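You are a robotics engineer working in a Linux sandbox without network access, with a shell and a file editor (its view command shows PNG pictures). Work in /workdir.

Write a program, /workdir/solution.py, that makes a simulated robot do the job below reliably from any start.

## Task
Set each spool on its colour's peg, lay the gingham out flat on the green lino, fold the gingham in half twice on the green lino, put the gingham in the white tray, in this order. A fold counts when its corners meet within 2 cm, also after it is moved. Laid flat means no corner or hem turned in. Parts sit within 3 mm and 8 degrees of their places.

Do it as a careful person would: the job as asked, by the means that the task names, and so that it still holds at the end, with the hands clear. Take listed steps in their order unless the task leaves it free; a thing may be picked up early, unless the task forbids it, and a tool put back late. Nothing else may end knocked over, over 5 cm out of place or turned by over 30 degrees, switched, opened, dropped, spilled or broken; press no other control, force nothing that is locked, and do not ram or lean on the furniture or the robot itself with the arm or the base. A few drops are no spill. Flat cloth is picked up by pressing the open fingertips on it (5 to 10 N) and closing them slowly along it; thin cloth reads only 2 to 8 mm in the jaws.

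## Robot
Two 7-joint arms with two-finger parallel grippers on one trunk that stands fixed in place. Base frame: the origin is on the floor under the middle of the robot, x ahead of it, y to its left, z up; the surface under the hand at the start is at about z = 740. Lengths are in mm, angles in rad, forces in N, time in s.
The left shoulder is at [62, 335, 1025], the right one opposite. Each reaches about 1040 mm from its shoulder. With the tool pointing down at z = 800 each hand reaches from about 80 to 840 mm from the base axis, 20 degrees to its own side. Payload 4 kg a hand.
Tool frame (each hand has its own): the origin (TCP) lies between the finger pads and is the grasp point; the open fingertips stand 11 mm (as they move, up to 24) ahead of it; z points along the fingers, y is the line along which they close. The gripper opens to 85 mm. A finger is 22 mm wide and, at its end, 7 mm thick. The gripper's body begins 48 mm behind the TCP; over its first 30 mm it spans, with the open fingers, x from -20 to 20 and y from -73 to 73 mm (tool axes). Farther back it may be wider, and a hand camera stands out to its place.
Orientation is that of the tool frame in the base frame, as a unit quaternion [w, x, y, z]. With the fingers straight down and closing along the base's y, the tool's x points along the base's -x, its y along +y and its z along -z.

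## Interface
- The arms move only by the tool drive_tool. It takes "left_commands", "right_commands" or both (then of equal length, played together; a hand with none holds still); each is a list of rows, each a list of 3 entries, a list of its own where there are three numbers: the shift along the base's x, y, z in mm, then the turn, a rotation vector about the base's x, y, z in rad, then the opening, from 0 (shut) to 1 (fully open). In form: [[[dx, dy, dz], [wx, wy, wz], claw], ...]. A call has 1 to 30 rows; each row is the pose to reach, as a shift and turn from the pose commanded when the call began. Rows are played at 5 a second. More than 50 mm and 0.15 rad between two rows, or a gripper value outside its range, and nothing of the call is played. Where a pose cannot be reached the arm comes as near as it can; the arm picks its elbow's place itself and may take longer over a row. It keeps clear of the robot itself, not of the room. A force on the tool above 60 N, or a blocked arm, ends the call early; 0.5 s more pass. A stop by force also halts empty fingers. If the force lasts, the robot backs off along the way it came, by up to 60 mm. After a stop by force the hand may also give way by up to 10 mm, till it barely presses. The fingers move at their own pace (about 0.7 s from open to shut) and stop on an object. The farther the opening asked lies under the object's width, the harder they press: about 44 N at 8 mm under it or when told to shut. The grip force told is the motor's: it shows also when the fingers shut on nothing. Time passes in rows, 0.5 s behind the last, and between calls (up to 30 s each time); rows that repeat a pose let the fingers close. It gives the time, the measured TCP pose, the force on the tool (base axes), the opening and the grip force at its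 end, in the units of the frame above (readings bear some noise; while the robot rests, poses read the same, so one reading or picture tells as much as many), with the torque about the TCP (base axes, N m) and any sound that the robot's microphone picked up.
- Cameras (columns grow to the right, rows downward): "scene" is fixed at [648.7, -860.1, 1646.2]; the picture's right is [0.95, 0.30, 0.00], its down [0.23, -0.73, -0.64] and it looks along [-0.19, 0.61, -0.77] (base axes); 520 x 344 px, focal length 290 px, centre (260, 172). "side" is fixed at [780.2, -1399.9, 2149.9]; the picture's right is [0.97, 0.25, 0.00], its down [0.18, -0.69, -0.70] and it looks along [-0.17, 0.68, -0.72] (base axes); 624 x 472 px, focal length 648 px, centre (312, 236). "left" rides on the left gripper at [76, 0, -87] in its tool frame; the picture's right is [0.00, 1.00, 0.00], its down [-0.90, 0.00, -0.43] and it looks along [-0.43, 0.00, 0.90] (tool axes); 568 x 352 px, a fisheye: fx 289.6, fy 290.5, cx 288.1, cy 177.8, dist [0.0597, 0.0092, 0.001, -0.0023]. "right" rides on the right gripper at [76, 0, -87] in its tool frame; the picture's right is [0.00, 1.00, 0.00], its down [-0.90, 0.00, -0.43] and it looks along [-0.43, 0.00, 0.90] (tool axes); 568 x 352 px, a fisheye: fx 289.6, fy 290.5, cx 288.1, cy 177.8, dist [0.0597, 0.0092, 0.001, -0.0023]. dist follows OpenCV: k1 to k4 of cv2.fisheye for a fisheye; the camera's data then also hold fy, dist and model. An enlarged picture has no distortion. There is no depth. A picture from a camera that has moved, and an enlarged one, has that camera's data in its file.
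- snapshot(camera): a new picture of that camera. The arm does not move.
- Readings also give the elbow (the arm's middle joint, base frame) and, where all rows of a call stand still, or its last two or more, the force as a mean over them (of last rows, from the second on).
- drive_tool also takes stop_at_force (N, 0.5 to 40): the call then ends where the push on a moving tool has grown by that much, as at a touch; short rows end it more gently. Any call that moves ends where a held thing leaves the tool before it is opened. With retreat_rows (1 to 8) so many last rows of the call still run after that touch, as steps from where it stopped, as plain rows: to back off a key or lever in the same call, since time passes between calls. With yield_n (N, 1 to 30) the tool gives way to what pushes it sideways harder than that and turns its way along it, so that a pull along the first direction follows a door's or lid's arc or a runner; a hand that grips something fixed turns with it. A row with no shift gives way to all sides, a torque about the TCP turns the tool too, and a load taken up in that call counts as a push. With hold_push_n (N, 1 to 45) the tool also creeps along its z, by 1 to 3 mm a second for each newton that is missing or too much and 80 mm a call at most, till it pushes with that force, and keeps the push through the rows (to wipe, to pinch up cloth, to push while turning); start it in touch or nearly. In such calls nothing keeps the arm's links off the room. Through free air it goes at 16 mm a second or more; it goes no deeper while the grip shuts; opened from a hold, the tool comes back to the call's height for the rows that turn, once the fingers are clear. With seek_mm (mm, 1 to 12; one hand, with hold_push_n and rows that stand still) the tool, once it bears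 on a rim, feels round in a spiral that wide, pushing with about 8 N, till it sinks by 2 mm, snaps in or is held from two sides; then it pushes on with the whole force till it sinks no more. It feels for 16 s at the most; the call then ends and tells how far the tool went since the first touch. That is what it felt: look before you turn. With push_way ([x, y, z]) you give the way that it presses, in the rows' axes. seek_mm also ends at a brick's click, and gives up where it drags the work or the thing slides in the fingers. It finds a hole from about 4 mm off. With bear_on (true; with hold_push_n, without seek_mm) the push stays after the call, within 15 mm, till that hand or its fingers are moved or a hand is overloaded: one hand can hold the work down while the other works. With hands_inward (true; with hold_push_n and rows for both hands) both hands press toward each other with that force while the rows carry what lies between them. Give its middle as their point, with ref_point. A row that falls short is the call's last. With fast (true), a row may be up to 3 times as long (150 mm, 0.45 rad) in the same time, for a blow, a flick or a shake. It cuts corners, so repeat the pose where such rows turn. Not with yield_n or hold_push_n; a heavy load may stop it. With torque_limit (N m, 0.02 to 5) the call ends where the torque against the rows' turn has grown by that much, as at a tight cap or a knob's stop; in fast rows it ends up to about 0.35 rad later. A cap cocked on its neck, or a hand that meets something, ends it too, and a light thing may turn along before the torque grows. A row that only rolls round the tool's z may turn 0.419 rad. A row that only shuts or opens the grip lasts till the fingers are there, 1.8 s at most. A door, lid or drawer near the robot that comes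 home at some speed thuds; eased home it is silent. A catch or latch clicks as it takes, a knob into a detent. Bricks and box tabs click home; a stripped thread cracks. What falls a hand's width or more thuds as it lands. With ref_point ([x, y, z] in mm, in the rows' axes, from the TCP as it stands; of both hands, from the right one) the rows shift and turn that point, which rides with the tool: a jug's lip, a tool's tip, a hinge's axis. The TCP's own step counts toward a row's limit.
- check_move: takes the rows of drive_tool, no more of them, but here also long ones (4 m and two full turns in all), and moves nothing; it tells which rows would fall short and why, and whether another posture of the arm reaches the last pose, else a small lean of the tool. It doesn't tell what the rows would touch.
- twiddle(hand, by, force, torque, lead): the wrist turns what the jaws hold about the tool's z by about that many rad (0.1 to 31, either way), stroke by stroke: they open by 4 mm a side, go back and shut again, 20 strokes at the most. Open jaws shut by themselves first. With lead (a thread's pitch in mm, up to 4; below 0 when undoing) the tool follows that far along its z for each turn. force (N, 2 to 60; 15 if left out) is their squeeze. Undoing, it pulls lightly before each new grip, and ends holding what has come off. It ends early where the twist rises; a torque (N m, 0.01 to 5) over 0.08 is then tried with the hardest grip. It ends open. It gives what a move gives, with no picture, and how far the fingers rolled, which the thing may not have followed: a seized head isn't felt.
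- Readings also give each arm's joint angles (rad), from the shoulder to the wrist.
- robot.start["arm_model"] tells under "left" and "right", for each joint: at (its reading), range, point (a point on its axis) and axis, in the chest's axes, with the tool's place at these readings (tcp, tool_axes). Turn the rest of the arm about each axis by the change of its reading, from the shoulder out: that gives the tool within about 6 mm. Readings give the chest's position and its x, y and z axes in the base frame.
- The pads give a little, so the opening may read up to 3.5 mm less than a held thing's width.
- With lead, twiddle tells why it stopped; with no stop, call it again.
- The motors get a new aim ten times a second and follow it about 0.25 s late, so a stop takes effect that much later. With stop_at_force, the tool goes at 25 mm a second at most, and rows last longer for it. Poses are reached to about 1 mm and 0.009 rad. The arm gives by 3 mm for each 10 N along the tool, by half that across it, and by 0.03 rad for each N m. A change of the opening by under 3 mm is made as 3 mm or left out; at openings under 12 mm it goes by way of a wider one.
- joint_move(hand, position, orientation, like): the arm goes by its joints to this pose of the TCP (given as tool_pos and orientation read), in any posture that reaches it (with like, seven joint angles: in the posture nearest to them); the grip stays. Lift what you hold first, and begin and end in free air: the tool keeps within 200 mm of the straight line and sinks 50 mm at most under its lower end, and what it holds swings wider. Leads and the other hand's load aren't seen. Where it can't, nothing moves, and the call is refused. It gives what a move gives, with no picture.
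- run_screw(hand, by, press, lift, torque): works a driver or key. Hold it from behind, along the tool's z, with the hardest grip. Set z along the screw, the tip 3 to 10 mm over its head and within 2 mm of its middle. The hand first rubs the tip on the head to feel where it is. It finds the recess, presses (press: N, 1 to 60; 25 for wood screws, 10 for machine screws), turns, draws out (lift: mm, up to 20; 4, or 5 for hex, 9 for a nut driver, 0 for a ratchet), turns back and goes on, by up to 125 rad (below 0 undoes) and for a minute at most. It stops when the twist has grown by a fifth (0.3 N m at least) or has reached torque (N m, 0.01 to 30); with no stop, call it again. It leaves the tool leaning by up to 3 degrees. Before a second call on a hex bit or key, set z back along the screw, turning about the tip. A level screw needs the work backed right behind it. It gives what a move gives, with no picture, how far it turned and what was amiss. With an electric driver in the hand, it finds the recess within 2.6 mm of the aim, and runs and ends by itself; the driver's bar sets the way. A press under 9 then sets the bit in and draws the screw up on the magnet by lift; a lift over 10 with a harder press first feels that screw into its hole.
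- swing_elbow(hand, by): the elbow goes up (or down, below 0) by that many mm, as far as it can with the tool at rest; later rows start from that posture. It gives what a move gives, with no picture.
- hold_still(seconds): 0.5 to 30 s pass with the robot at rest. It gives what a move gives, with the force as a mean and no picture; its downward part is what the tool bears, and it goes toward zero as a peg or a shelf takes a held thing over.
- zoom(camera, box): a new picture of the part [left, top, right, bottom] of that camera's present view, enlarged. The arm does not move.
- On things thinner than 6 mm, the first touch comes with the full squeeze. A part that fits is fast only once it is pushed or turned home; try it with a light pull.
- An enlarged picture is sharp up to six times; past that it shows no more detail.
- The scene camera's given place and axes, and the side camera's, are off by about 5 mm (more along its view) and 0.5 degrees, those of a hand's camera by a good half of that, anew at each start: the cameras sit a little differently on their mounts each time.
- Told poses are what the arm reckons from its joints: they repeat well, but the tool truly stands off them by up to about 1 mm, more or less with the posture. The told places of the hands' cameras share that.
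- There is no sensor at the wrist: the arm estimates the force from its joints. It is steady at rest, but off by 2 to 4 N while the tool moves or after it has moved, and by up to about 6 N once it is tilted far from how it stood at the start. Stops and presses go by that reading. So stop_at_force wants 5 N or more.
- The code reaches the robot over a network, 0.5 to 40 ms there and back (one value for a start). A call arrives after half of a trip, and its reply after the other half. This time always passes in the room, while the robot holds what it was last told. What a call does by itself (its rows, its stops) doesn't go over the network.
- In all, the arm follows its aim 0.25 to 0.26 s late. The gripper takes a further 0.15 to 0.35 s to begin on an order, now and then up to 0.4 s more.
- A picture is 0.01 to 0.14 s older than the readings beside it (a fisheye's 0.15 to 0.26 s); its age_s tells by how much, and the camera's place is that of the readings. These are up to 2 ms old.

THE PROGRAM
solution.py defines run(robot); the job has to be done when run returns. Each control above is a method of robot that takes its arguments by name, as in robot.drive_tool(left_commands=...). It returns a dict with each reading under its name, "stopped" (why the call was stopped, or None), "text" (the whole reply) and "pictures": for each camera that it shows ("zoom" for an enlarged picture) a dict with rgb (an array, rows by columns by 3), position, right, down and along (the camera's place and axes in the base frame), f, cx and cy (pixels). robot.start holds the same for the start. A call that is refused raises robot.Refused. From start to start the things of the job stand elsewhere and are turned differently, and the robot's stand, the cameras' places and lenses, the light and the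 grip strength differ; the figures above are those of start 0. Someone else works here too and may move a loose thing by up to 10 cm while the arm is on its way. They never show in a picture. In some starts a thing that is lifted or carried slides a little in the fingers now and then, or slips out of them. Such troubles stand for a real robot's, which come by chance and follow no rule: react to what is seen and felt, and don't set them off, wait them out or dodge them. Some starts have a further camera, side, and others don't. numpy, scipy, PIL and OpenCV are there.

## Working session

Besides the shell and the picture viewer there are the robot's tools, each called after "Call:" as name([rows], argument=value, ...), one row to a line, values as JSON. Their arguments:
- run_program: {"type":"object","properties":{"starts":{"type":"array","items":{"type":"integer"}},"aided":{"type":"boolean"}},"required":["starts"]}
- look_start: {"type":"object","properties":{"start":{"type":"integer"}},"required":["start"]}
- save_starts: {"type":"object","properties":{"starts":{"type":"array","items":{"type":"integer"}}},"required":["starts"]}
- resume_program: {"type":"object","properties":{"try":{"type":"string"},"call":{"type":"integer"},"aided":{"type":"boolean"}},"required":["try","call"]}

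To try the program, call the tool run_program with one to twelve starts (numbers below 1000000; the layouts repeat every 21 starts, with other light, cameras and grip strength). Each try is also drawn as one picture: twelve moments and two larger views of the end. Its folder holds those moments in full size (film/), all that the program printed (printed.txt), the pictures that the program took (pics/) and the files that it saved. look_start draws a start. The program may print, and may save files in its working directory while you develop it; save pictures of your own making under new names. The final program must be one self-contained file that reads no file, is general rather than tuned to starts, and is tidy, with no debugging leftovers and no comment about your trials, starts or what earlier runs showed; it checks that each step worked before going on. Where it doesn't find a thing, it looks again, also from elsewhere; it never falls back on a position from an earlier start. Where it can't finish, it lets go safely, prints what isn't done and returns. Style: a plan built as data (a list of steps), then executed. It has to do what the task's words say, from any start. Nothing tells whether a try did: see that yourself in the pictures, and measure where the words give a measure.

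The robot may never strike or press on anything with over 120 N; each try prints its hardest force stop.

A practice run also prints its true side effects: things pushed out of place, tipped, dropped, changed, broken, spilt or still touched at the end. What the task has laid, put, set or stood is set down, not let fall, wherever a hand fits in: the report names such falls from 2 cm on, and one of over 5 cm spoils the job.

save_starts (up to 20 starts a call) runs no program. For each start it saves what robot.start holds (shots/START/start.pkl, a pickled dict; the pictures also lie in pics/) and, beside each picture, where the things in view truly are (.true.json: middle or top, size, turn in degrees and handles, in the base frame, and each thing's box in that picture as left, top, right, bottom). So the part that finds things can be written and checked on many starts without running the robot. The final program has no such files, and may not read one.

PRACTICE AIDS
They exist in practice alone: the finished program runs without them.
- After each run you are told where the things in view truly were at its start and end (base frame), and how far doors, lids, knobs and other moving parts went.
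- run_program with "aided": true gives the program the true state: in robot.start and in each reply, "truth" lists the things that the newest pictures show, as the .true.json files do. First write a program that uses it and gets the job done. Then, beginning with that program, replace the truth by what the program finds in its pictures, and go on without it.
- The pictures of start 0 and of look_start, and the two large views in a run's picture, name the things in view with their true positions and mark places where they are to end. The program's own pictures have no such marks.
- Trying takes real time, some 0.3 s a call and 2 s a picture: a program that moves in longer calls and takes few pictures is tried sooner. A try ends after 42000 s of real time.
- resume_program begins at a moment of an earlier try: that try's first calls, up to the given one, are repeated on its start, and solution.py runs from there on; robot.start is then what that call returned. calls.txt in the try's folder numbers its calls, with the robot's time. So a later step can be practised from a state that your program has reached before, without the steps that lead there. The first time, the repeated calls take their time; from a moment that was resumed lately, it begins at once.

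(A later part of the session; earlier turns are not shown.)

View /workdir/view/m.png

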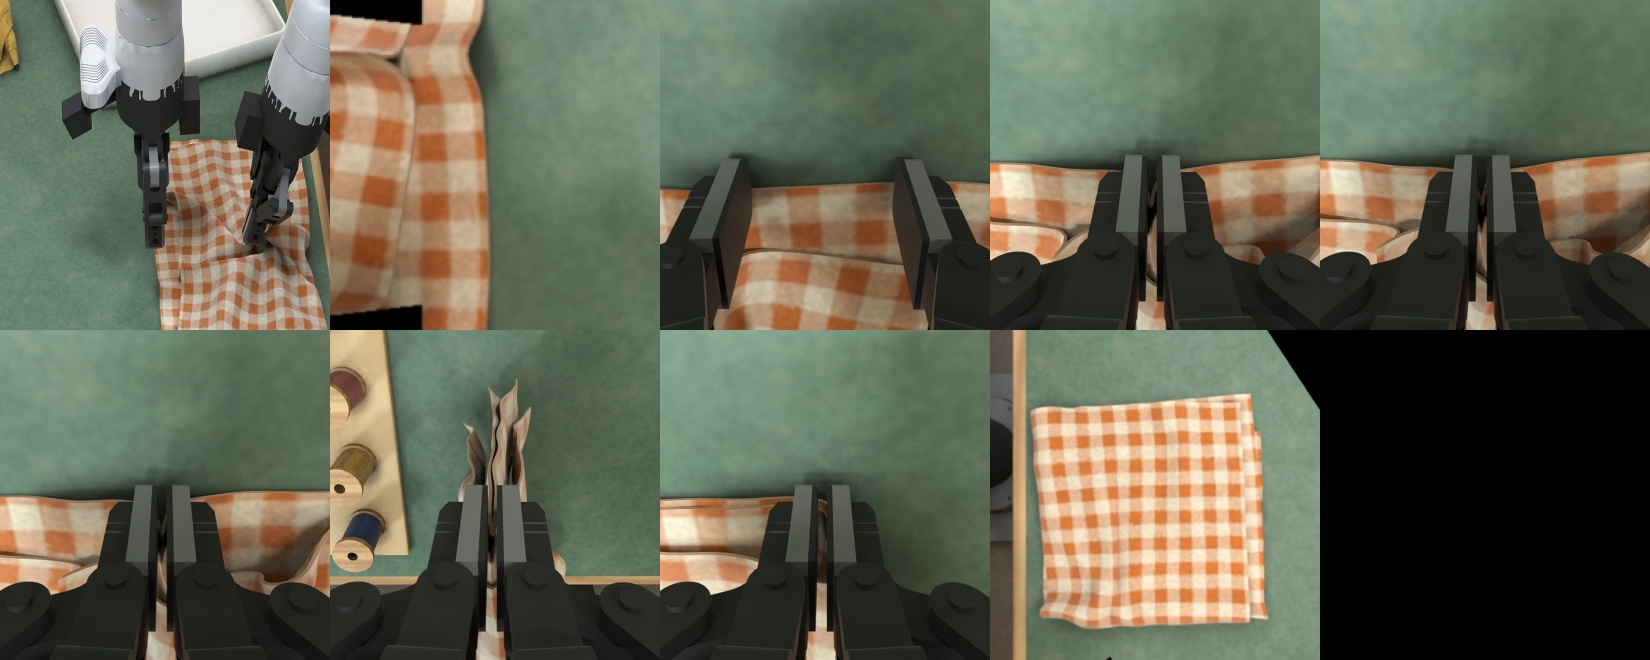

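```bash
cd /workdir && cat dev/cloth.py
```

```text
# ---------------------------------------------------------------- the cloth

PINCH_WIDTH, PINCH_PUSH = 40.0, 6.0
GOOD_CORNER = 0.15
MOST_LAYS = 40
FACING_YAWS = {"left": np.pi / 2, "right": 3 * np.pi / 2}


def yaw_along(hand, way):
    """The yaw at which the fingers close along this way, so that it points to the other hand at a yaw of pi."""
    return np.pi + wrap(heading(way) + side_of(hand) * np.pi / 2)


def over_table(xy, yaw, width=PINCH_WIDTH):
    return Pose(at(xy, TABLE + tip_ahead(width) + 7), yaw, width=width)


def hem_pose(hand, hem, abreast=False):
    """The pose just over the cloth in which the fingers close along the hem; abreast, with the camera over the cloth."""
    if abreast:
        return over_table(hem.xy + 12 * hem.inward + (V['s'] - 45) * hem.along,
                          easy_yaw(hand, hem.xy, heading(-hem.inward), 2 * np.pi), V['w'])
    return over_table(hem.xy + FROM_HEM * hem.inward, yaw_along(hand, hem.along))


def arms_apart(poses):
    """How far each hand is from the other arm, seen from above."""
    return min(np.linalg.norm(np.linspace(SHOULDER[hand], poses[hand].p, 40)[:, :2] - poses[other(hand)].p[:2], axis=1).min()
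               for hand in HANDS)


class Cloth:
    """Lays the gingham out flat."""

    def __init__(self, bench, spools, tray):
        self.bench, self.arms, self.spools, self.tray = bench, bench.arms, spools, tray
        self.place = self.strip = self.near_end = self.far_end = self.wood = self.levels = self.view = self.sheet = None
        self.last_way = 1

    def choose_place(self):
        """Looks the table over and finds the widest strip of free lino."""
        self.bench.survey()
        view, lino = self.bench.table, self.bench.lino
        cloth = view.gingham()
        bare = view.grown(view.grown(view.lino | view.grown(cloth, 12), 12), -12)
        ys, x = view.xy[:, 0, 1], 510.0
        blocked = ys[np.any(~bare & (abs(view.xy[..., 0] - x) < SIDE / 2), 1)]
        room = abs(ys[:, None] - blocked).min(1) - SIDE / 2
        y = ys[np.argmax(np.minimum(room, 50) - 0.1 * abs(ys))]
        self.place, self.strip = np.array([x, y]), (blocked[blocked < y].max(), blocked[blocked > y].min())
        ahead = ~bare & (abs(view.xy[..., 1] - y) < SIDE / 2 - 20) & (view.xy[..., 0] > x + SIDE / 2)
        self.near_end, self.far_end = view.xy[lino, 0].min(), np.min(view.xy[ahead, 0] - 30, initial=780)
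        if self.wood is None:
            self.wood = view.grown(view.grown(~view.lino & ~view.grown(cloth, 20), -3), 4)
        board = view.box(self.spools.board, self.spools.way, 170, 95)
        self.levels = {TABLE + 35: view.distance(view.grown(view.grown(self.wood & ~board, -6), 4)),
                       STAND_TOP + SPOOL_LENGTH + 2: view.distance(view.box(self.spools.stand, self.spools.way, 152, 32))}
        print(stamp(), "place", self.place, self.strip, self.near_end, self.far_end)  # dev

    def make_room(self):
        """Slides the tray a little way off if the cloth would hardly fit beside it."""
        self.choose_place()
        self.tray.find()
        lacking = SIDE + 85 - (self.strip[1] - self.strip[0])
        if lacking > 15 and not self.tray.slid:
            self.tray.slide(min(lacking, TRAY_PLAY))
            self.tray.find()
            self.wood = None
            self.choose_place()
        print(stamp(), "tray", self.tray.middle, np.degrees(heading(self.tray.way)), TRUTH.get("white tray"))  # dev

    def read(self, pictures, middle, half=330):
        self.view = view = Map(pictures, TABLE + 2, middle, half)
        outlines = view.outlines(view.gingham(self.bench.table.at(self.wood, view.xy) > 0.5))
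        if not outlines or area(outlines[0]) < (np.min(half) / 3.5) ** 2:
            raise Trouble("the gingham is not in sight")
        corners = find_corners(view, outlines[0])
        show(view, outlines[0], corners)  # dev
        return outlines[0], corners

    def inspect(self, middle):
        """The outline and corners of the cloth that lies about there, seen with both hands."""
        return self.read(self.bench.look_with_both([middle + [0, 115 * side_of(h)] for h in HANDS], 470), middle)

    def find(self):
        """The outline and corners of the cloth, wherever on the table it lies."""
        with contextlib.suppress(Trouble):
            outline, corners = self.inspect(self.place)
            if abs(outline - self.place).max() < 300:
                return outline, corners
        self.choose_place()
        return self.read(self.bench.overview, (540, -85), np.array([400, 640]))

    def can_pinch(self, hand, pose):
        return in_reach(hand, pose, 20) and abs(pose.yaw - mid_yaw(hand, pose.p)) < 2.6 \
            and clearance(self.bench.table, self.levels, pose) > 0

    def bear(self, paths, push):
        """Takes the hands through these poses while they press down."""
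        self.arms.move(paths, step=8, hold_push_n=push, push_way=[0, 0, -1])

    def press(self, hands, push):
        self.bear({hand: [self.arms.pose(hand).shifted(-4 * UP)] * 4 for hand in hands}, push)

    def gather(self, poses, push=PINCH_PUSH, creep=None):
        """Presses the open fingertips on the cloth, shuts them, moving by creep meanwhile, and lifts a little."""
        arms = self.arms
        self.bench.travel_both(poses)
        self.press(poses, push)
        if creep is not None:
            self.bear({hand: [arms.pose(hand).but(width=pose.width * (1 - t)).shifted(t * creep) for t in np.linspace(0, 1, 7)[1:]]
                       for hand, pose in poses.items()}, push)
        self.bear({hand: [arms.pose(hand).but(width=0)] for hand in poses}, push)
        self.rise(poses, 28)
        state("pinched")  # dev
        return self.holds(poses)

    def put_back(self, poses):
        """Lowers what the fingers have gathered and draws it flat again by opening them."""
        self.arms.move({hand: [pose.but(width=0)] for hand, pose in poses.items()}, step=15)
        self.press(poses, PINCH_PUSH)
        self.bear({hand: [self.arms.pose(hand).but(width=pose.width + 2)] for hand, pose in poses.items()}, PINCH_PUSH)
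        self.rise(poses, 20)

    def pinch(self, poses):
        if not self.gather(poses):
            self.put_back(poses)
            raise Trouble("the fingers missed the cloth")

    def rise(self, hands, by):
        self.arms.move({hand: [self.arms.pose(hand).shifted(by * UP)] for hand in hands}, step=28)

    def holds(self, hands):
        return all(self.arms.opening(hand) > 0.9 for hand in hands)

    def check_hold(self, hands):
        if not self.holds(hands):
            raise Trouble("the cloth is not in the fingers")

    def take_hems(self, hems):
        """Looks at each hand's place on a hem from close by and pinches it."""
        abreast = len(hems) > 1
        self.bench.travel_both({hand: eye_pose(hand, hem.xy, 240, hem_pose(hand, hem, True).yaw if abreast else None)
                                for hand, hem in hems.items()})
        poses = {}
        for hand, hem in hems.items():
            found = [h for c in self.read([self.bench.picture(hand)], hem.xy, 130)[1] for h in c.hems
                     if norm(h.xy - hem.xy) < 25 and min(h.along @ hem.along, h.inward @ hem.inward) > 0.7]
            view = self.view
            if not found and view.at(view.warmth, hem.xy + FROM_HEM * hem.inward) < 0.11:
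                raise Trouble("a corner is no longer where it was seen")
            poses[hand] = hem_pose(hand, min(found or [hem], key=lambda h: norm(h.xy - hem.xy)), abreast)
        self.pinch(poses)

    def release(self, hands):
        self.arms.grip({hand: PINCH_WIDTH for hand in hands})
        self.rise(hands, 55)
        state("released")  # dev

    def let_go(self):
        """Lays down on the lino whatever the hands still hold, opens them and lifts them clear."""
        arms = self.arms
        holders = [hand for hand in HANDS if arms.asked[hand] == 0 and self.holds([hand])]
        for hand in HANDS:
            if hand not in holders[:1]:
                arms.grip({hand: 50})
                self.bench.lift_clear(hand)
        for hand in holders[:1]:
            with contextlib.suppress(Trouble):
                self.trail(hand)
            arms.grip({hand: 50})
        self.bench.go_home()

    def lane(self, hand):
        return self.place + [-200, -130 * side_of(hand)], self.place + [165, 25 + 180 * side_of(hand)]

    def trail(self, hand):
        """Lifts the held cloth till it hangs free and lays it out behind the hand."""
        self.bench.park(other(hand))
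        first, last = self.lane(hand)
        now, yaw = self.arms.pose(hand), yaw_along(hand, first - last)
        lift = [now.but(p=at(now.p, TABLE + 200)), Pose(at((now.p[:2] + self.place) / 2, TABLE + 450), now.yaw, width=0),
                Pose(at(first, TABLE + 470), yaw, width=0)]
        self.bench.go(hand, *[reachable(hand, pose) for pose in lift], step=35)
        self.arms.rest(1.0)
        lay = [Pose(at(first + t * (last - first), TABLE + z), yaw, width=0) for t, z in ((0.35, 300), (0.7, 130), (1, 60))]
        self.bench.go(hand, *[reachable(hand, pose) for pose in lay], step=28)
        state("trailed")  # dev
        self.check_hold([hand])

    def shake_out(self, outline):
        """Takes the heap by its top and draws it out, so that a corner trails behind."""
        view, middle = self.view, centroid(outline)
        inside = view.xy[view.grown(view.filled(outline), -15)][::23]
        options = ((hand, reachable(hand, over_table(xy, mid_yaw(hand, xy), 50)))
                   for xy in sorted(inside, key=lambda xy: norm(xy - middle))
                   for hand in sorted(HANDS, key=lambda h: norm(xy - SHOULDER[h][:2])))
        hand, pose = next((option for option in options if self.can_pinch(*option)), (None, None))
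        if not hand:
            raise Trouble("the gingham is out of reach")
        self.bench.park(other(hand))
        self.bench.travel(hand, pose.shifted((20 if area(outline) < 0.35 * SIDE ** 2 else 6) * UP))
        self.arms.grip({hand: 0})
        state("heap")  # dev
        if self.arms.opening(hand) < 1:
            self.arms.grip({hand: pose.width})
            self.pinch({hand: pose})
        return hand

    def abreast(self, middle, z, gap, yaws=None, turn=np.pi / 2):
        """Poses of the shut hands that far apart on a level line."""
        poses = {hand: Pose(at(middle + side_of(hand) * gap / 2 * toward(turn), TABLE + z),
                            yaws[hand] if yaws else np.pi, width=0) for hand in HANDS}
        return {hand: reachable(hand, within_reach(hand, pose)) for hand, pose in poses.items()}

    def move_abreast(self, stages, **options):
        self.bench.move({hand: [stage[hand] for stage in stages] for hand in HANDS}, **options)

    def gap(self):
        return norm(self.arms.pose("left").p - self.arms.pose("right").p)

    def hang(self, goal, height, yaws=None):
        """Lifts the cloth by both hands and brings them side by side over the goal."""
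        now = {hand: self.arms.pose(hand) for hand in HANDS}
        line, middle = now["left"].p - now["right"].p, (now["left"].p + now["right"].p)[:2] / 2
        turn = wrap(np.pi / 2 - heading(line))
        self.move_abreast([self.abreast(middle + t * (goal - middle), z * height, norm(line[:2]) - 4,
                                        {h: now[h].yaw + t * ((yaws[h] if yaws else np.pi) - now[h].yaw) for h in HANDS},
                                        heading(line) + t * turn)
                           for t, z in ((0, 0.33), (0.2, 0.66), (0.5, 0.95), (0.75, 1), (1, 1))], step=35)

    def draw_taut(self, middle, height, most, yaws=None):
        """Draws the hands apart till the cloth between them is taut; tells how far apart they are then."""
        for _ in range(4):
            goal = self.abreast(middle, height, max(self.gap(), most), yaws)
            free = self.arms.move({hand: [goal[hand]] for hand in HANDS}, stop_at_force=7)
            pull = (self.arms.force("right") - self.arms.force("left"))[1] / 2
            print("  stretch", round(self.gap()), round(pull, 1))  # dev
            if free or pull > 2.5:
                break
        state("taut")  # dev
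        self.check_hold(HANDS)
        return self.gap() - (0 if free else 7)

    def spread(self):
        """Hangs the cloth between the hands and lays it down behind them; tells how far apart they are."""
        end = self.place[0] + SIDE / 2 - 18
        start = np.array([end - 467, self.place[1]])
        self.hang(start, 385)
        gap = self.draw_taut(start, 385, 440)
        aside = max(gap - SIDE, 0) / 2
        self.move_abreast([self.abreast(start + [x, y], z, gap) for x, y, z in
                           ((0, 0, 368), (100, 0, 316), (422, aside, 64), (467, aside, 59))], step=25)
        state("laid")  # dev
        return gap

    def lay_by_sides(self, hems):
        """Hangs the cloth by two opposite hems, lays it down behind the hands and strokes the held pleat flat."""
        arms, way = self.arms, -np.sign(hems["left"].along[0])
        yaws = FACING_YAWS
        end = self.place + [way * (SIDE / 2 - 62), 0]
        start = np.array([np.clip(end[0] - way * 440, 215, self.far_end), end[1]])
        self.take_hems(hems)
        self.hang(start, 355, yaws)
        gap = self.draw_taut(start, 355, max(self.gap() + 6, SIDE - 28), yaws)

        def stage(xy, tips, tilt=0.0):
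            poses = self.abreast(xy, tips + tip_ahead(0), gap, yaws)
            return {hand: pose.but(lean=[way * tilt, 0]).shifted(tip_ahead(0) * np.array([-way * np.sin(tilt), 0, np.cos(tilt) - 1]))
                    if tilt else pose for hand, pose in poses.items()}

        landing = [stage(end - [way * back, 0], tips, tilt) for back, tips, tilt in V['path']]
        self.move_abreast([stage(start, 314), stage(start + [way * 105, 0], 276), stage(end - [way * (V['path'][0][0] + 40), 0], 50),
                           landing[0]], step=25)
        self.move_abreast(landing[1:], step=10)
        state("lowered")  # dev
        self.press(HANDS, PINCH_PUSH)
        self.bear({hand: [arms.pose(hand).but(width=V['w'] + 4)] for hand in HANDS}, PINCH_PUSH)
        self.bear({hand: [arms.pose(hand).shifted([way * 25, 0, 0])] for hand in HANDS}, 4)
        self.rise(HANDS, 55)
        self.last_way = way
        state("smoothed")  # dev

    def next_corner(self, holder, aim, adjacent):
        """Takes, with the free hand, the best corner of the cloth that trails behind the holder."""
        free, held = other(holder), self.arms.pose(holder)
        yaw = yaw_along(free, held.p[:2] - aim)
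        options = []
        for corner in self.read([self.bench.look(free, aim, 430, yaw + np.pi / 2, WIDE)], aim, 300)[1]:
            distance = norm(corner.xy - held.p[:2])
            for hem in corner.hems:
                pose = hem_pose(free, hem)
                if self.can_pinch(free, pose) and arms_apart({free: pose, holder: held}) > 165:
                    merit = min(corner.quality, 0.45) + (235 < distance < 345) * (0.5 if adjacent else 0.2 * (corner.quality > 0.15))
                    options.append((merit + distance / 4000 + 0.02 * hem.along @ unit(held.p[:2] - hem.xy), corner, hem))
        if not options:
            raise Trouble("no second corner is free")
        _, corner, hem = max(options, key=lambda option: option[0])
        print("  next", corner.xy, round(corner.quality, 2), round(norm(corner.xy - held.p[:2])))  # dev
        self.take_hems({free: hem})

    def open_out(self, holder, by_corner):
        """Opens the held cloth out, taking corner after corner with the free hand till two of them share a hem."""
        spread = False
        for _ in range(5):
            if not spread:
                self.trail(holder)
            aim = self.place + [-40, 0] if spread else np.mean(self.lane(holder), 0) + [-50, -45 * side_of(holder)]
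            self.next_corner(holder, aim, spread)
            spread, by_corner = by_corner, True
            if spread and self.spread() < 350:
                break
            self.release([holder])
            holder = other(holder)
        self.release([hand for hand in HANDS if self.arms.asked[hand] == 0])

    def best_pair(self, outline, corners):
        """Places on two opposite hems, near the ends of the hem between them, that the hands can take together; or None."""
        pairs, open_share = [], area(outline) / SIDE ** 2
        for left, right in itertools.permutations(corners, 2):
            line, front = left.xy - right.xy, (left.hem_toward(right.xy), right.hem_toward(left.xy))
            hems = {hand: corner.hems[corner.hems[0] is hem] for hand, corner, hem in zip(HANDS, (left, right), front)}
            shared = min(-front[0].along @ unit(line), front[1].along @ unit(line), front[0].inward @ front[1].inward) > 0.85
            square = min(-side_of(hand) * hem.inward @ unit(line) for hand, hem in hems.items()) > 0.7
            quality = min(left.quality, right.quality)
            if shared and square and 270 < norm(line) < SIDE + 25 and unit(line)[1] > 0.6 and (quality > 0.2 or open_share > 0.65) \
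                    and all(self.can_pinch(hand, hem_pose(hand, hem, True)) for hand, hem in hems.items()):
                pairs.append((quality + min(norm(line), SIDE) / 200 + 0.3 * self.last_way * front[0].inward[0], hems))
        return max(pairs, key=lambda pair: pair[0])[1] if pairs else None

    def lay_flat(self):
        """Lays the cloth down by a hem again and again; where that gains nothing, opens it out anew from a corner."""
        self.last_way, widest, idle = 1, 0, 0
        for attempt in range(MOST_LAYS):
            self.bench.untwist()
            outline, corners = self.find()
            self.sheet = Sheet(outline)
            print("  sheet", self.sheet.sides, round(self.sheet.flaw, 1), round(self.sheet.area / SIDE ** 2, 3))  # dev
            if self.sheet.is_flat():
                if not ENOUGH(): widest = 0  # dev
                else:  # dev
                 return
            idle = 0 if self.sheet.area > 1.015 * widest else idle + 1
            widest = max(widest, self.sheet.area)
            vary()  # dev
            pair = self.best_pair(outline, corners) if idle < (2 if widest < 0.9 * SIDE ** 2 else 5) else None
            singles = [(hand, hem) for c in corners if c.quality > GOOD_CORNER for hem in c.hems
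                       for hand in sorted(HANDS, key=lambda h: -side_of(h) * (c.xy - self.place)[1])
                       if self.can_pinch(hand, hem_pose(hand, hem))]
            try:
                if pair:
                    self.lay_by_sides(pair)
                    continue
                self.last_way, widest = 1, 0
                if singles:
                    hand, hem = singles[attempt % len(singles) if idle else 0]
                    self.bench.park(other(hand))
                    self.take_hems({hand: hem})
                    self.open_out(hand, True)
                else:
                    self.open_out(self.shake_out(outline), False)
            except Trouble as trouble:
                print(f"gingham: {trouble}; looking again")
                self.let_go()
        raise Trouble("the gingham does not lie flat")
```

```bash
cd /workdir && cat dev/motion.py dev/bench.py
```

```text
import collections
import contextlib
import itertools

import cv2
import numpy as np
from scipy.spatial.transform import Rotation

HANDS = ("left", "right")
SHOULDER = {"left": np.array([62.0, 335.0, 1025.0]), "right": np.array([62.0, -335.0, 1025.0])}
UPPER_ARM, FOREARM, HAND_LENGTH = 421.0, 314.0, 310.0
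FULL_OPENING = 85.0
DOWN = np.diag([-1.0, 1.0, -1.0])
CAMERA_AT = np.array([76.0, 0.0, -87.0])
UP = np.array([0.0, 0.0, 1.0])


def norm(v):
    return float(np.linalg.norm(v))


def unit(v):
    v = np.asarray(v, float)
    return v / max(norm(v), 1e-9)


def at(xy, z):
    return np.array([xy[0], xy[1], z], float)


def heading(v):
    return float(np.arctan2(v[1], v[0]))


def toward(angle):
    return np.array([np.cos(angle), np.sin(angle)])


def across(v):
    return np.array([-v[1], v[0]], float)


def wrap(angle, period=2 * np.pi):
    return (angle + period / 2) % period - period / 2


def rotation(vector):
    return Rotation.from_rotvec(vector).as_matrix()


def other(hand):
    return HANDS[hand == "left"]


def side_of(hand):
    return np.sign(SHOULDER[hand][1])


def tip_ahead(width):
    """How far the fingertips stand ahead of the TCP at this opening."""
    return float(np.sqrt(57.15 ** 2 - (width / 2 - 4.9) ** 2) - 32.8)


class Pose:
    """A hand's place, its yaw (not wrapped), the way and angle its tips lean, and its opening."""

    def __init__(self, p, yaw, lean=(0.0, 0.0), width=FULL_OPENING):
        self.p, self.yaw = np.array(p, float), float(yaw)
        self.lean, self.width = np.array(lean, float), float(width)

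    @property
    def axes(self):
        return rotation([self.lean[1], -self.lean[0], 0]) @ rotation([0, 0, self.yaw]) @ DOWN

    def but(self, **changes):
        return Pose(**{**vars(self), **changes})

    def shifted(self, shift):
        return self.but(p=self.p + shift)

    def blend(self, goal, t):
        return Pose(**{k: v + t * (vars(goal)[k] - v) for k, v in vars(self).items()})


def split_axes(axes):
    """The yaw and lean of a tool frame."""
    z = axes[:, 2]
    lean = unit(z[:2]) * np.arccos(np.clip(-z[2], -1, 1))
    upright = rotation([lean[1], -lean[0], 0]).T @ axes
    return heading(-upright[:, 0]), lean


def mid_yaw(hand, p):
    """The yaw at which the wrist's last joint stands in the middle of its range."""
    return heading(np.asarray(p)[:2] - SHOULDER[hand][:2]) + np.pi


def easy_yaw(hand, p, yaw, period=np.pi):
    """Of the yaws that are alike, the one that leaves the wrist most room."""
    middle = mid_yaw(hand, p)
    return middle + wrap(yaw - middle, period)


def in_reach(hand, pose, margin=30.0):
    z = pose.axes[:, 2]
    arm = pose.p - HAND_LENGTH * z - SHOULDER[hand]
    d = norm(arm)
    if not 265 < d < UPPER_ARM + FOREARM - margin:
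        return False
    along = (d * d + UPPER_ARM ** 2 - FOREARM ** 2) / (2 * d)
    elbow = along * arm / d + np.sqrt(UPPER_ARM ** 2 - along ** 2) * unit(UP - arm * arm[2] / d ** 2)
    return unit(arm - elbow) @ z > np.cos(1.9)


def reachable(hand, pose):
    """The pose, with the tips leaning away from the shoulder as far as the arm needs."""
    outward = unit(pose.p[:2] - SHOULDER[hand][:2])
    for angle in np.arange(0, 1.3, 0.03):
        trial = pose.but(lean=pose.lean + angle * outward)
        if in_reach(hand, trial):
            return trial
    return pose


class Arms:
    """Moves the hands through absolute poses."""

    def __init__(self, robot):
        self.robot, self.last = robot, robot.start
        self.asked = {h: 0.0 if self.last[h + "_finger_force"] > 5 else self.opening(h) for h in HANDS}

    def opening(self, hand):
        return min(float(self.last[hand + "_gripper_width"]), FULL_OPENING)

    def force(self, hand):
        return np.array(self.last[hand + "_force"], float)

    def pose(self, hand):
        w, x, y, z = self.last[hand + "_orientation"]
        yaw, lean = split_axes(Rotation.from_quat([x, y, z, w]).as_matrix())
        p = self.last[hand + "_tool_pos"]
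        roll = self.last[hand + "_joint angles"][6] * (1 if hand == "left" else -1)
        guess = mid_yaw(hand, p) - roll
        return Pose(p, guess + wrap(yaw - guess), lean, self.asked[hand])

    def move(self, paths, step=45.0, turn=0.14, **options):
        """Takes each hand through its list of poses; the lists are equally long and played together."""
        now = {h: self.pose(h) for h in paths}
        rows = {h: [] for h in paths}
        for goals in zip(*paths.values()):
            legs = [(now[h], goal) for h, goal in zip(paths, goals)]
            count = max(self.rows_needed(a, b, step, turn) for a, b in legs)
            for h, (a, b) in zip(paths, legs):
                rows[h] += [a.blend(b, (i + 1) / count) for i in range(count)]
                now[h] = b
        for first in range(0, len(next(iter(rows.values()))), 30):
            part = {h: rows[h][first:first + 30] for h in paths}
            self.last = self.robot.drive_tool(**{h + "_commands": self.encode(h, part[h]) for h in paths}, **options)
            self.asked.update({h: part[h][-1].width for h in paths})
            if self.last["stopped"]:
                return False
            if "hold_push_n" not in options and any(norm(self.pose(h).p - part[h][-1].p) > 8 for h in paths):
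                return False
        return True

    @staticmethod
    def rows_needed(a, b, step, turn):
        tilt, roll = norm(b.lean - a.lean), abs(b.yaw - a.yaw)
        upright = max(norm(a.lean), norm(b.lean)) < 0.5
        angle = np.hypot(tilt, roll) * 1.05 if upright else tilt + roll
        return int(max(1, np.ceil(norm(b.p - a.p) / step), np.ceil(angle / turn)))

    def encode(self, hand, poses):
        base = self.pose(hand)
        return [[(q.p - base.p).tolist(), Rotation.from_matrix(q.axes @ base.axes.T).as_rotvec().tolist(),
                 float(np.clip(q.width / FULL_OPENING, 0, 1))] for q in poses]

    def go(self, hand, *poses, **options):
        return self.move({hand: poses}, **options)

    def grip(self, widths):
        self.move({h: [self.pose(h).but(width=w)] for h, w in widths.items()})

    def rest(self, seconds=0.5):
        self.last = self.robot.hold_still(seconds=seconds)


# ---------------------------------------------------------------- the hands at the table

LOOK_LEAN = 0.245
CLEAR_Z = TABLE + 125
HOME_POSTURE = [-0.3, 0.25, -0.25, 1.55, 0.05, 1.38, 0.0]


class Trouble(Exception):
    """A move or a grip did not go as it should."""


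def hand_shape(pose):
    """Balls (x, y, z, radius) that fill the hand."""
    half, tip = pose.width / 2, tip_ahead(pose.width)
    finger = [(x, half + 4.5, tip - back, 4.5) for x in (-7, 0, 7) for back in (4.5, 12)]
    finger += [(x, half + 8, tip - back, 8) for x in (-4, 4) for back in (22, 34)]
    finger += [(0, half + 16, -28, 16), (0, 25 + half / 2, -55, 22)]
    body = [(0, 0, -70, 25), (0, 0, -105, 45), (0, 0, -150, 48), (0, 0, -200, 48), (0, 0, -260, 50),
            (76, 0, -98, 28), (50, 0, -125, 28), (-45, 0, -135, 26)]
    balls = np.concatenate([finger, np.array(finger) * [1, -1, 1, 1], body])
    return np.column_stack([pose.p + balls[:, :3] @ pose.axes.T, balls[:, 3]])


def clearance(view, levels, pose):
    """The hand's least distance from the things in levels, which maps a height to the distance from those that high."""
    balls, least = hand_shape(pose), 1e3
    for height, distance in levels.items():
        over = np.maximum(balls[:, 2] - height, 0)
        low = over < balls[:, 3]
        if low.any():
            least = min(least, (view.at(distance, balls[low, :2]) - np.sqrt(balls[low, 3] ** 2 - over[low] ** 2)).min())
    return least


def eye_pose(hand, xy, height, yaw=None, width=FULL_OPENING):
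    """The pose in which the hand's camera looks down on this place from that height over the table."""
    yaw = mid_yaw(hand, xy) if yaw is None else easy_yaw(hand, xy, yaw)
    pose = Pose((0, 0, 0), yaw, -LOOK_LEAN * toward(yaw), width)
    pose = pose.but(p=at(xy, TABLE + height) - pose.axes @ CAMERA_AT)
    wrist = pose.p - HAND_LENGTH * pose.axes[:, 2] - SHOULDER[hand]
    return pose.shifted(unit(wrist) * (np.clip(norm(wrist), 285, 690) - norm(wrist)))


def parked(hand):
    place = np.array([400.0, side_of(hand) * 480, TABLE + 330])
    return Pose(place, mid_yaw(hand, place))


class Bench:
    """The robot's hands and cameras, and what they have seen of the table."""

    def __init__(self, robot):
        self.robot, self.arms = robot, Arms(robot)
        self.offsets, self.gains = {hand: np.zeros(3) for hand in HANDS}, {}
        self.overview, self.table = [], None

    def move(self, paths, **options):
        if not self.arms.move(paths, **options):
            raise Trouble(self.arms.last["stopped"] or "a pose is out of reach")

    def go(self, hand, *poses, **options):
        self.move({hand: poses}, **options)

    def travel(self, hand, goal, height=CLEAR_Z):
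        """Goes to the goal by a way that stays over what is on the table."""
        now = self.arms.pose(hand)
        rise, fall = (pose.but(p=at(pose.p, max(pose.p[2], height))) for pose in (now, goal))
        steps = [rise] if now.p[2] < height - 5 else []
        steps += [within_reach(hand, rise.blend(fall, t)) for t in (0.25, 0.5, 0.75)] + [fall]
        if goal.p[2] < height:
            steps += [fall.blend(goal, t) for t in (0.4, 0.7, 0.88, 1)]
        self.go(hand, *steps)

    def travel_both(self, goals):
        """Takes the hands to their goals together, over what is on the table."""
        paths = {}
        for hand, goal in goals.items():
            rise, fall = (pose.but(p=at(pose.p, max(pose.p[2], CLEAR_Z))) for pose in (self.arms.pose(hand), goal))
            paths[hand] = [within_reach(hand, rise.blend(fall, t)) for t in (0, 0.25, 0.5, 0.75)]
            paths[hand] += [fall, fall.blend(goal, 0.5), fall.blend(goal, 0.85), goal]
        self.move(paths)

    def picture(self, hand, box=ABOVE_FINGERS):
        self.arms.rest()
        shot = self.robot.zoom(camera=hand, box=list(box))["pictures"]["zoom"]
        if hand not in self.gains:
            self.gains[hand] = white_balance(shot["rgb"])
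        return Picture(shot, self.offsets[hand], self.gains[hand])

    def look(self, hand, xy, height, yaw=None, box=ABOVE_FINGERS):
        self.travel(hand, eye_pose(hand, xy, height, yaw))
        return self.picture(hand, box)

    def park(self, hand):
        """Takes the hand out of the other one's way."""
        if norm(self.arms.pose(hand).p - parked(hand).p) > 20:
            self.travel(hand, parked(hand))

    def lift_clear(self, hand):
        """Raises the hand well over everything on the table, its fingers pointing down."""
        now = self.arms.pose(hand)
        if now.p[2] < TABLE + 240:
            first = now.but(p=now.p + 45 * UP, lean=now.lean * min(1, 0.8 / max(norm(now.lean), 0.1)))
            middle = mid_yaw(hand, now.p)
            high = Pose(at(now.p, TABLE + 260), np.clip(now.yaw, middle - 2, middle + 2), width=now.width)
            self.arms.go(hand, first, reachable(hand, within_reach(hand, high)))

    def swing_to(self, hand, pose):
        """Goes by the joints to this pose high over the table, the elbow up and a little outward."""
        self.lift_clear(hand)
        x, y, z, w = Rotation.from_matrix(pose.axes).as_quat()
        try:
            self.arms.last = self.robot.joint_move(hand=hand, position=pose.p.tolist(), orientation=[w, x, y, z],
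                                                   like=HOME_POSTURE)
        except self.robot.Refused:
            self.arms.go(hand, pose)

    def go_home(self):
        for hand in HANDS:
            self.lift_clear(hand)
        for hand in sorted(HANDS, key=lambda h: self.arms.pose(h).p[0]):
            self.swing_to(hand, parked(hand))

    def untwist(self):
        """Goes home if an arm has worked itself into a twisted posture."""
        for hand in HANDS:
            _, shoulder, upper_arm, _, forearm, wrist, _ = self.arms.last[hand + "_joint angles"]
            if max(abs(upper_arm), abs(forearm)) > 1.2 or wrist < 0 or shoulder < -0.45:
                print(stamp(), "untwist", hand, self.arms.last[hand + "_joint angles"])  # dev
                return self.go_home()

    def look_with_both(self, places, height):
        """A wide picture from each hand, the cameras on the inner side."""
        self.travel_both({hand: eye_pose(hand, xy, height, np.pi / 2 + np.pi * (hand == "right"))
                          for hand, xy in zip(HANDS, places)})
        return [self.picture(hand, WIDE) for hand in HANDS]

    def survey(self):
        """Looks the whole table over and finds the lino."""
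        self.map_table(self.look_with_both(((530, 330), (530, -230)), 500) +
                       self.look_with_both(((530, 50), (530, -510)), 500))

    def get_ready(self):
        self.go_home()
        self.survey()
        self.calibrate()

    def calibrate(self):
        """Measures where the hands' cameras sit, against bare lino."""
        for hand in HANDS:
            self.park(other(hand))
            reach = np.linalg.norm(self.table.xy - SHOULDER[hand][:2], axis=-1)
            aim = self.free_place(self.table, (480, 0), (reach < 570) & (self.table.xy[..., 0] > 380)) + [60, 0]
            self.travel(hand, Pose(at(aim, TABLE + 130), easy_yaw(hand, aim, np.pi, 2 * np.pi)))
            self.offsets[hand] = camera_offset(self.picture(hand, FINGERTIPS))
        for hand, picture in zip(itertools.cycle(HANDS), self.overview):
            picture.eye = picture.eye + self.offsets[hand] @ picture.axes
        self.map_table(self.overview)
        self.park("right")

    def map_table(self, pictures):
        self.overview, self.table = pictures, Map(pictures, TABLE, (540, -85), np.array([400, 640]), 2.0)
        view = self.table
        patches = [patch for patch in view.outlines(view.grown(view.grown(view.lino, -8), 8)) if area(patch) > 60 ** 2]
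        if not patches or area(patches[0]) < 300 ** 2:
            raise Trouble("the green lino is not in sight")
        self.lino = view.filled(cv2.boxPoints(cv2.minAreaRect(np.vstack(patches).astype(np.float32))))

    def on_lino(self, xy, margin=0.0):
        return self.table.at(self.table.grown(self.lino, margin), xy) > 0.5

    def free_place(self, view, near, allowed, ignored=False):
        """A place on the lino with plenty of room round it, drawn toward near."""
        bare = view.grown(view.grown(view.lino | ignored, 3), -3) & self.on_lino(view.xy)
        merit = np.minimum(view.distance(~bare), 130) - 0.15 * np.linalg.norm(view.xy - near, axis=-1)
        return view.xy[np.unravel_index(np.where(allowed, merit, -1e4).argmax(), merit.shape)]


def within_reach(hand, pose):
    """The pose, raised if that takes the wrist far enough from the shoulder."""
    wrist = pose.p - HAND_LENGTH * pose.axes[:, 2] - SHOULDER[hand]
    return pose.shifted(UP * max(np.sqrt(max(275 ** 2 - wrist[:2] @ wrist[:2], 0)) - wrist[2], 0) * (norm(wrist) < 275))


def off_shoulder(hand, pose):
    """The pose, leaning about its TCP toward the shoulder as far as it takes to keep the wrist from there."""
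    inward = unit(SHOULDER[hand][:2] - pose.p[:2])
    for angle in np.arange(0, 0.6, 0.03):
        trial = pose.but(lean=pose.lean + angle * inward)
        if norm(trial.p - HAND_LENGTH * trial.axes[:, 2] - SHOULDER[hand]) > 275:
            return trial
    return pose
```

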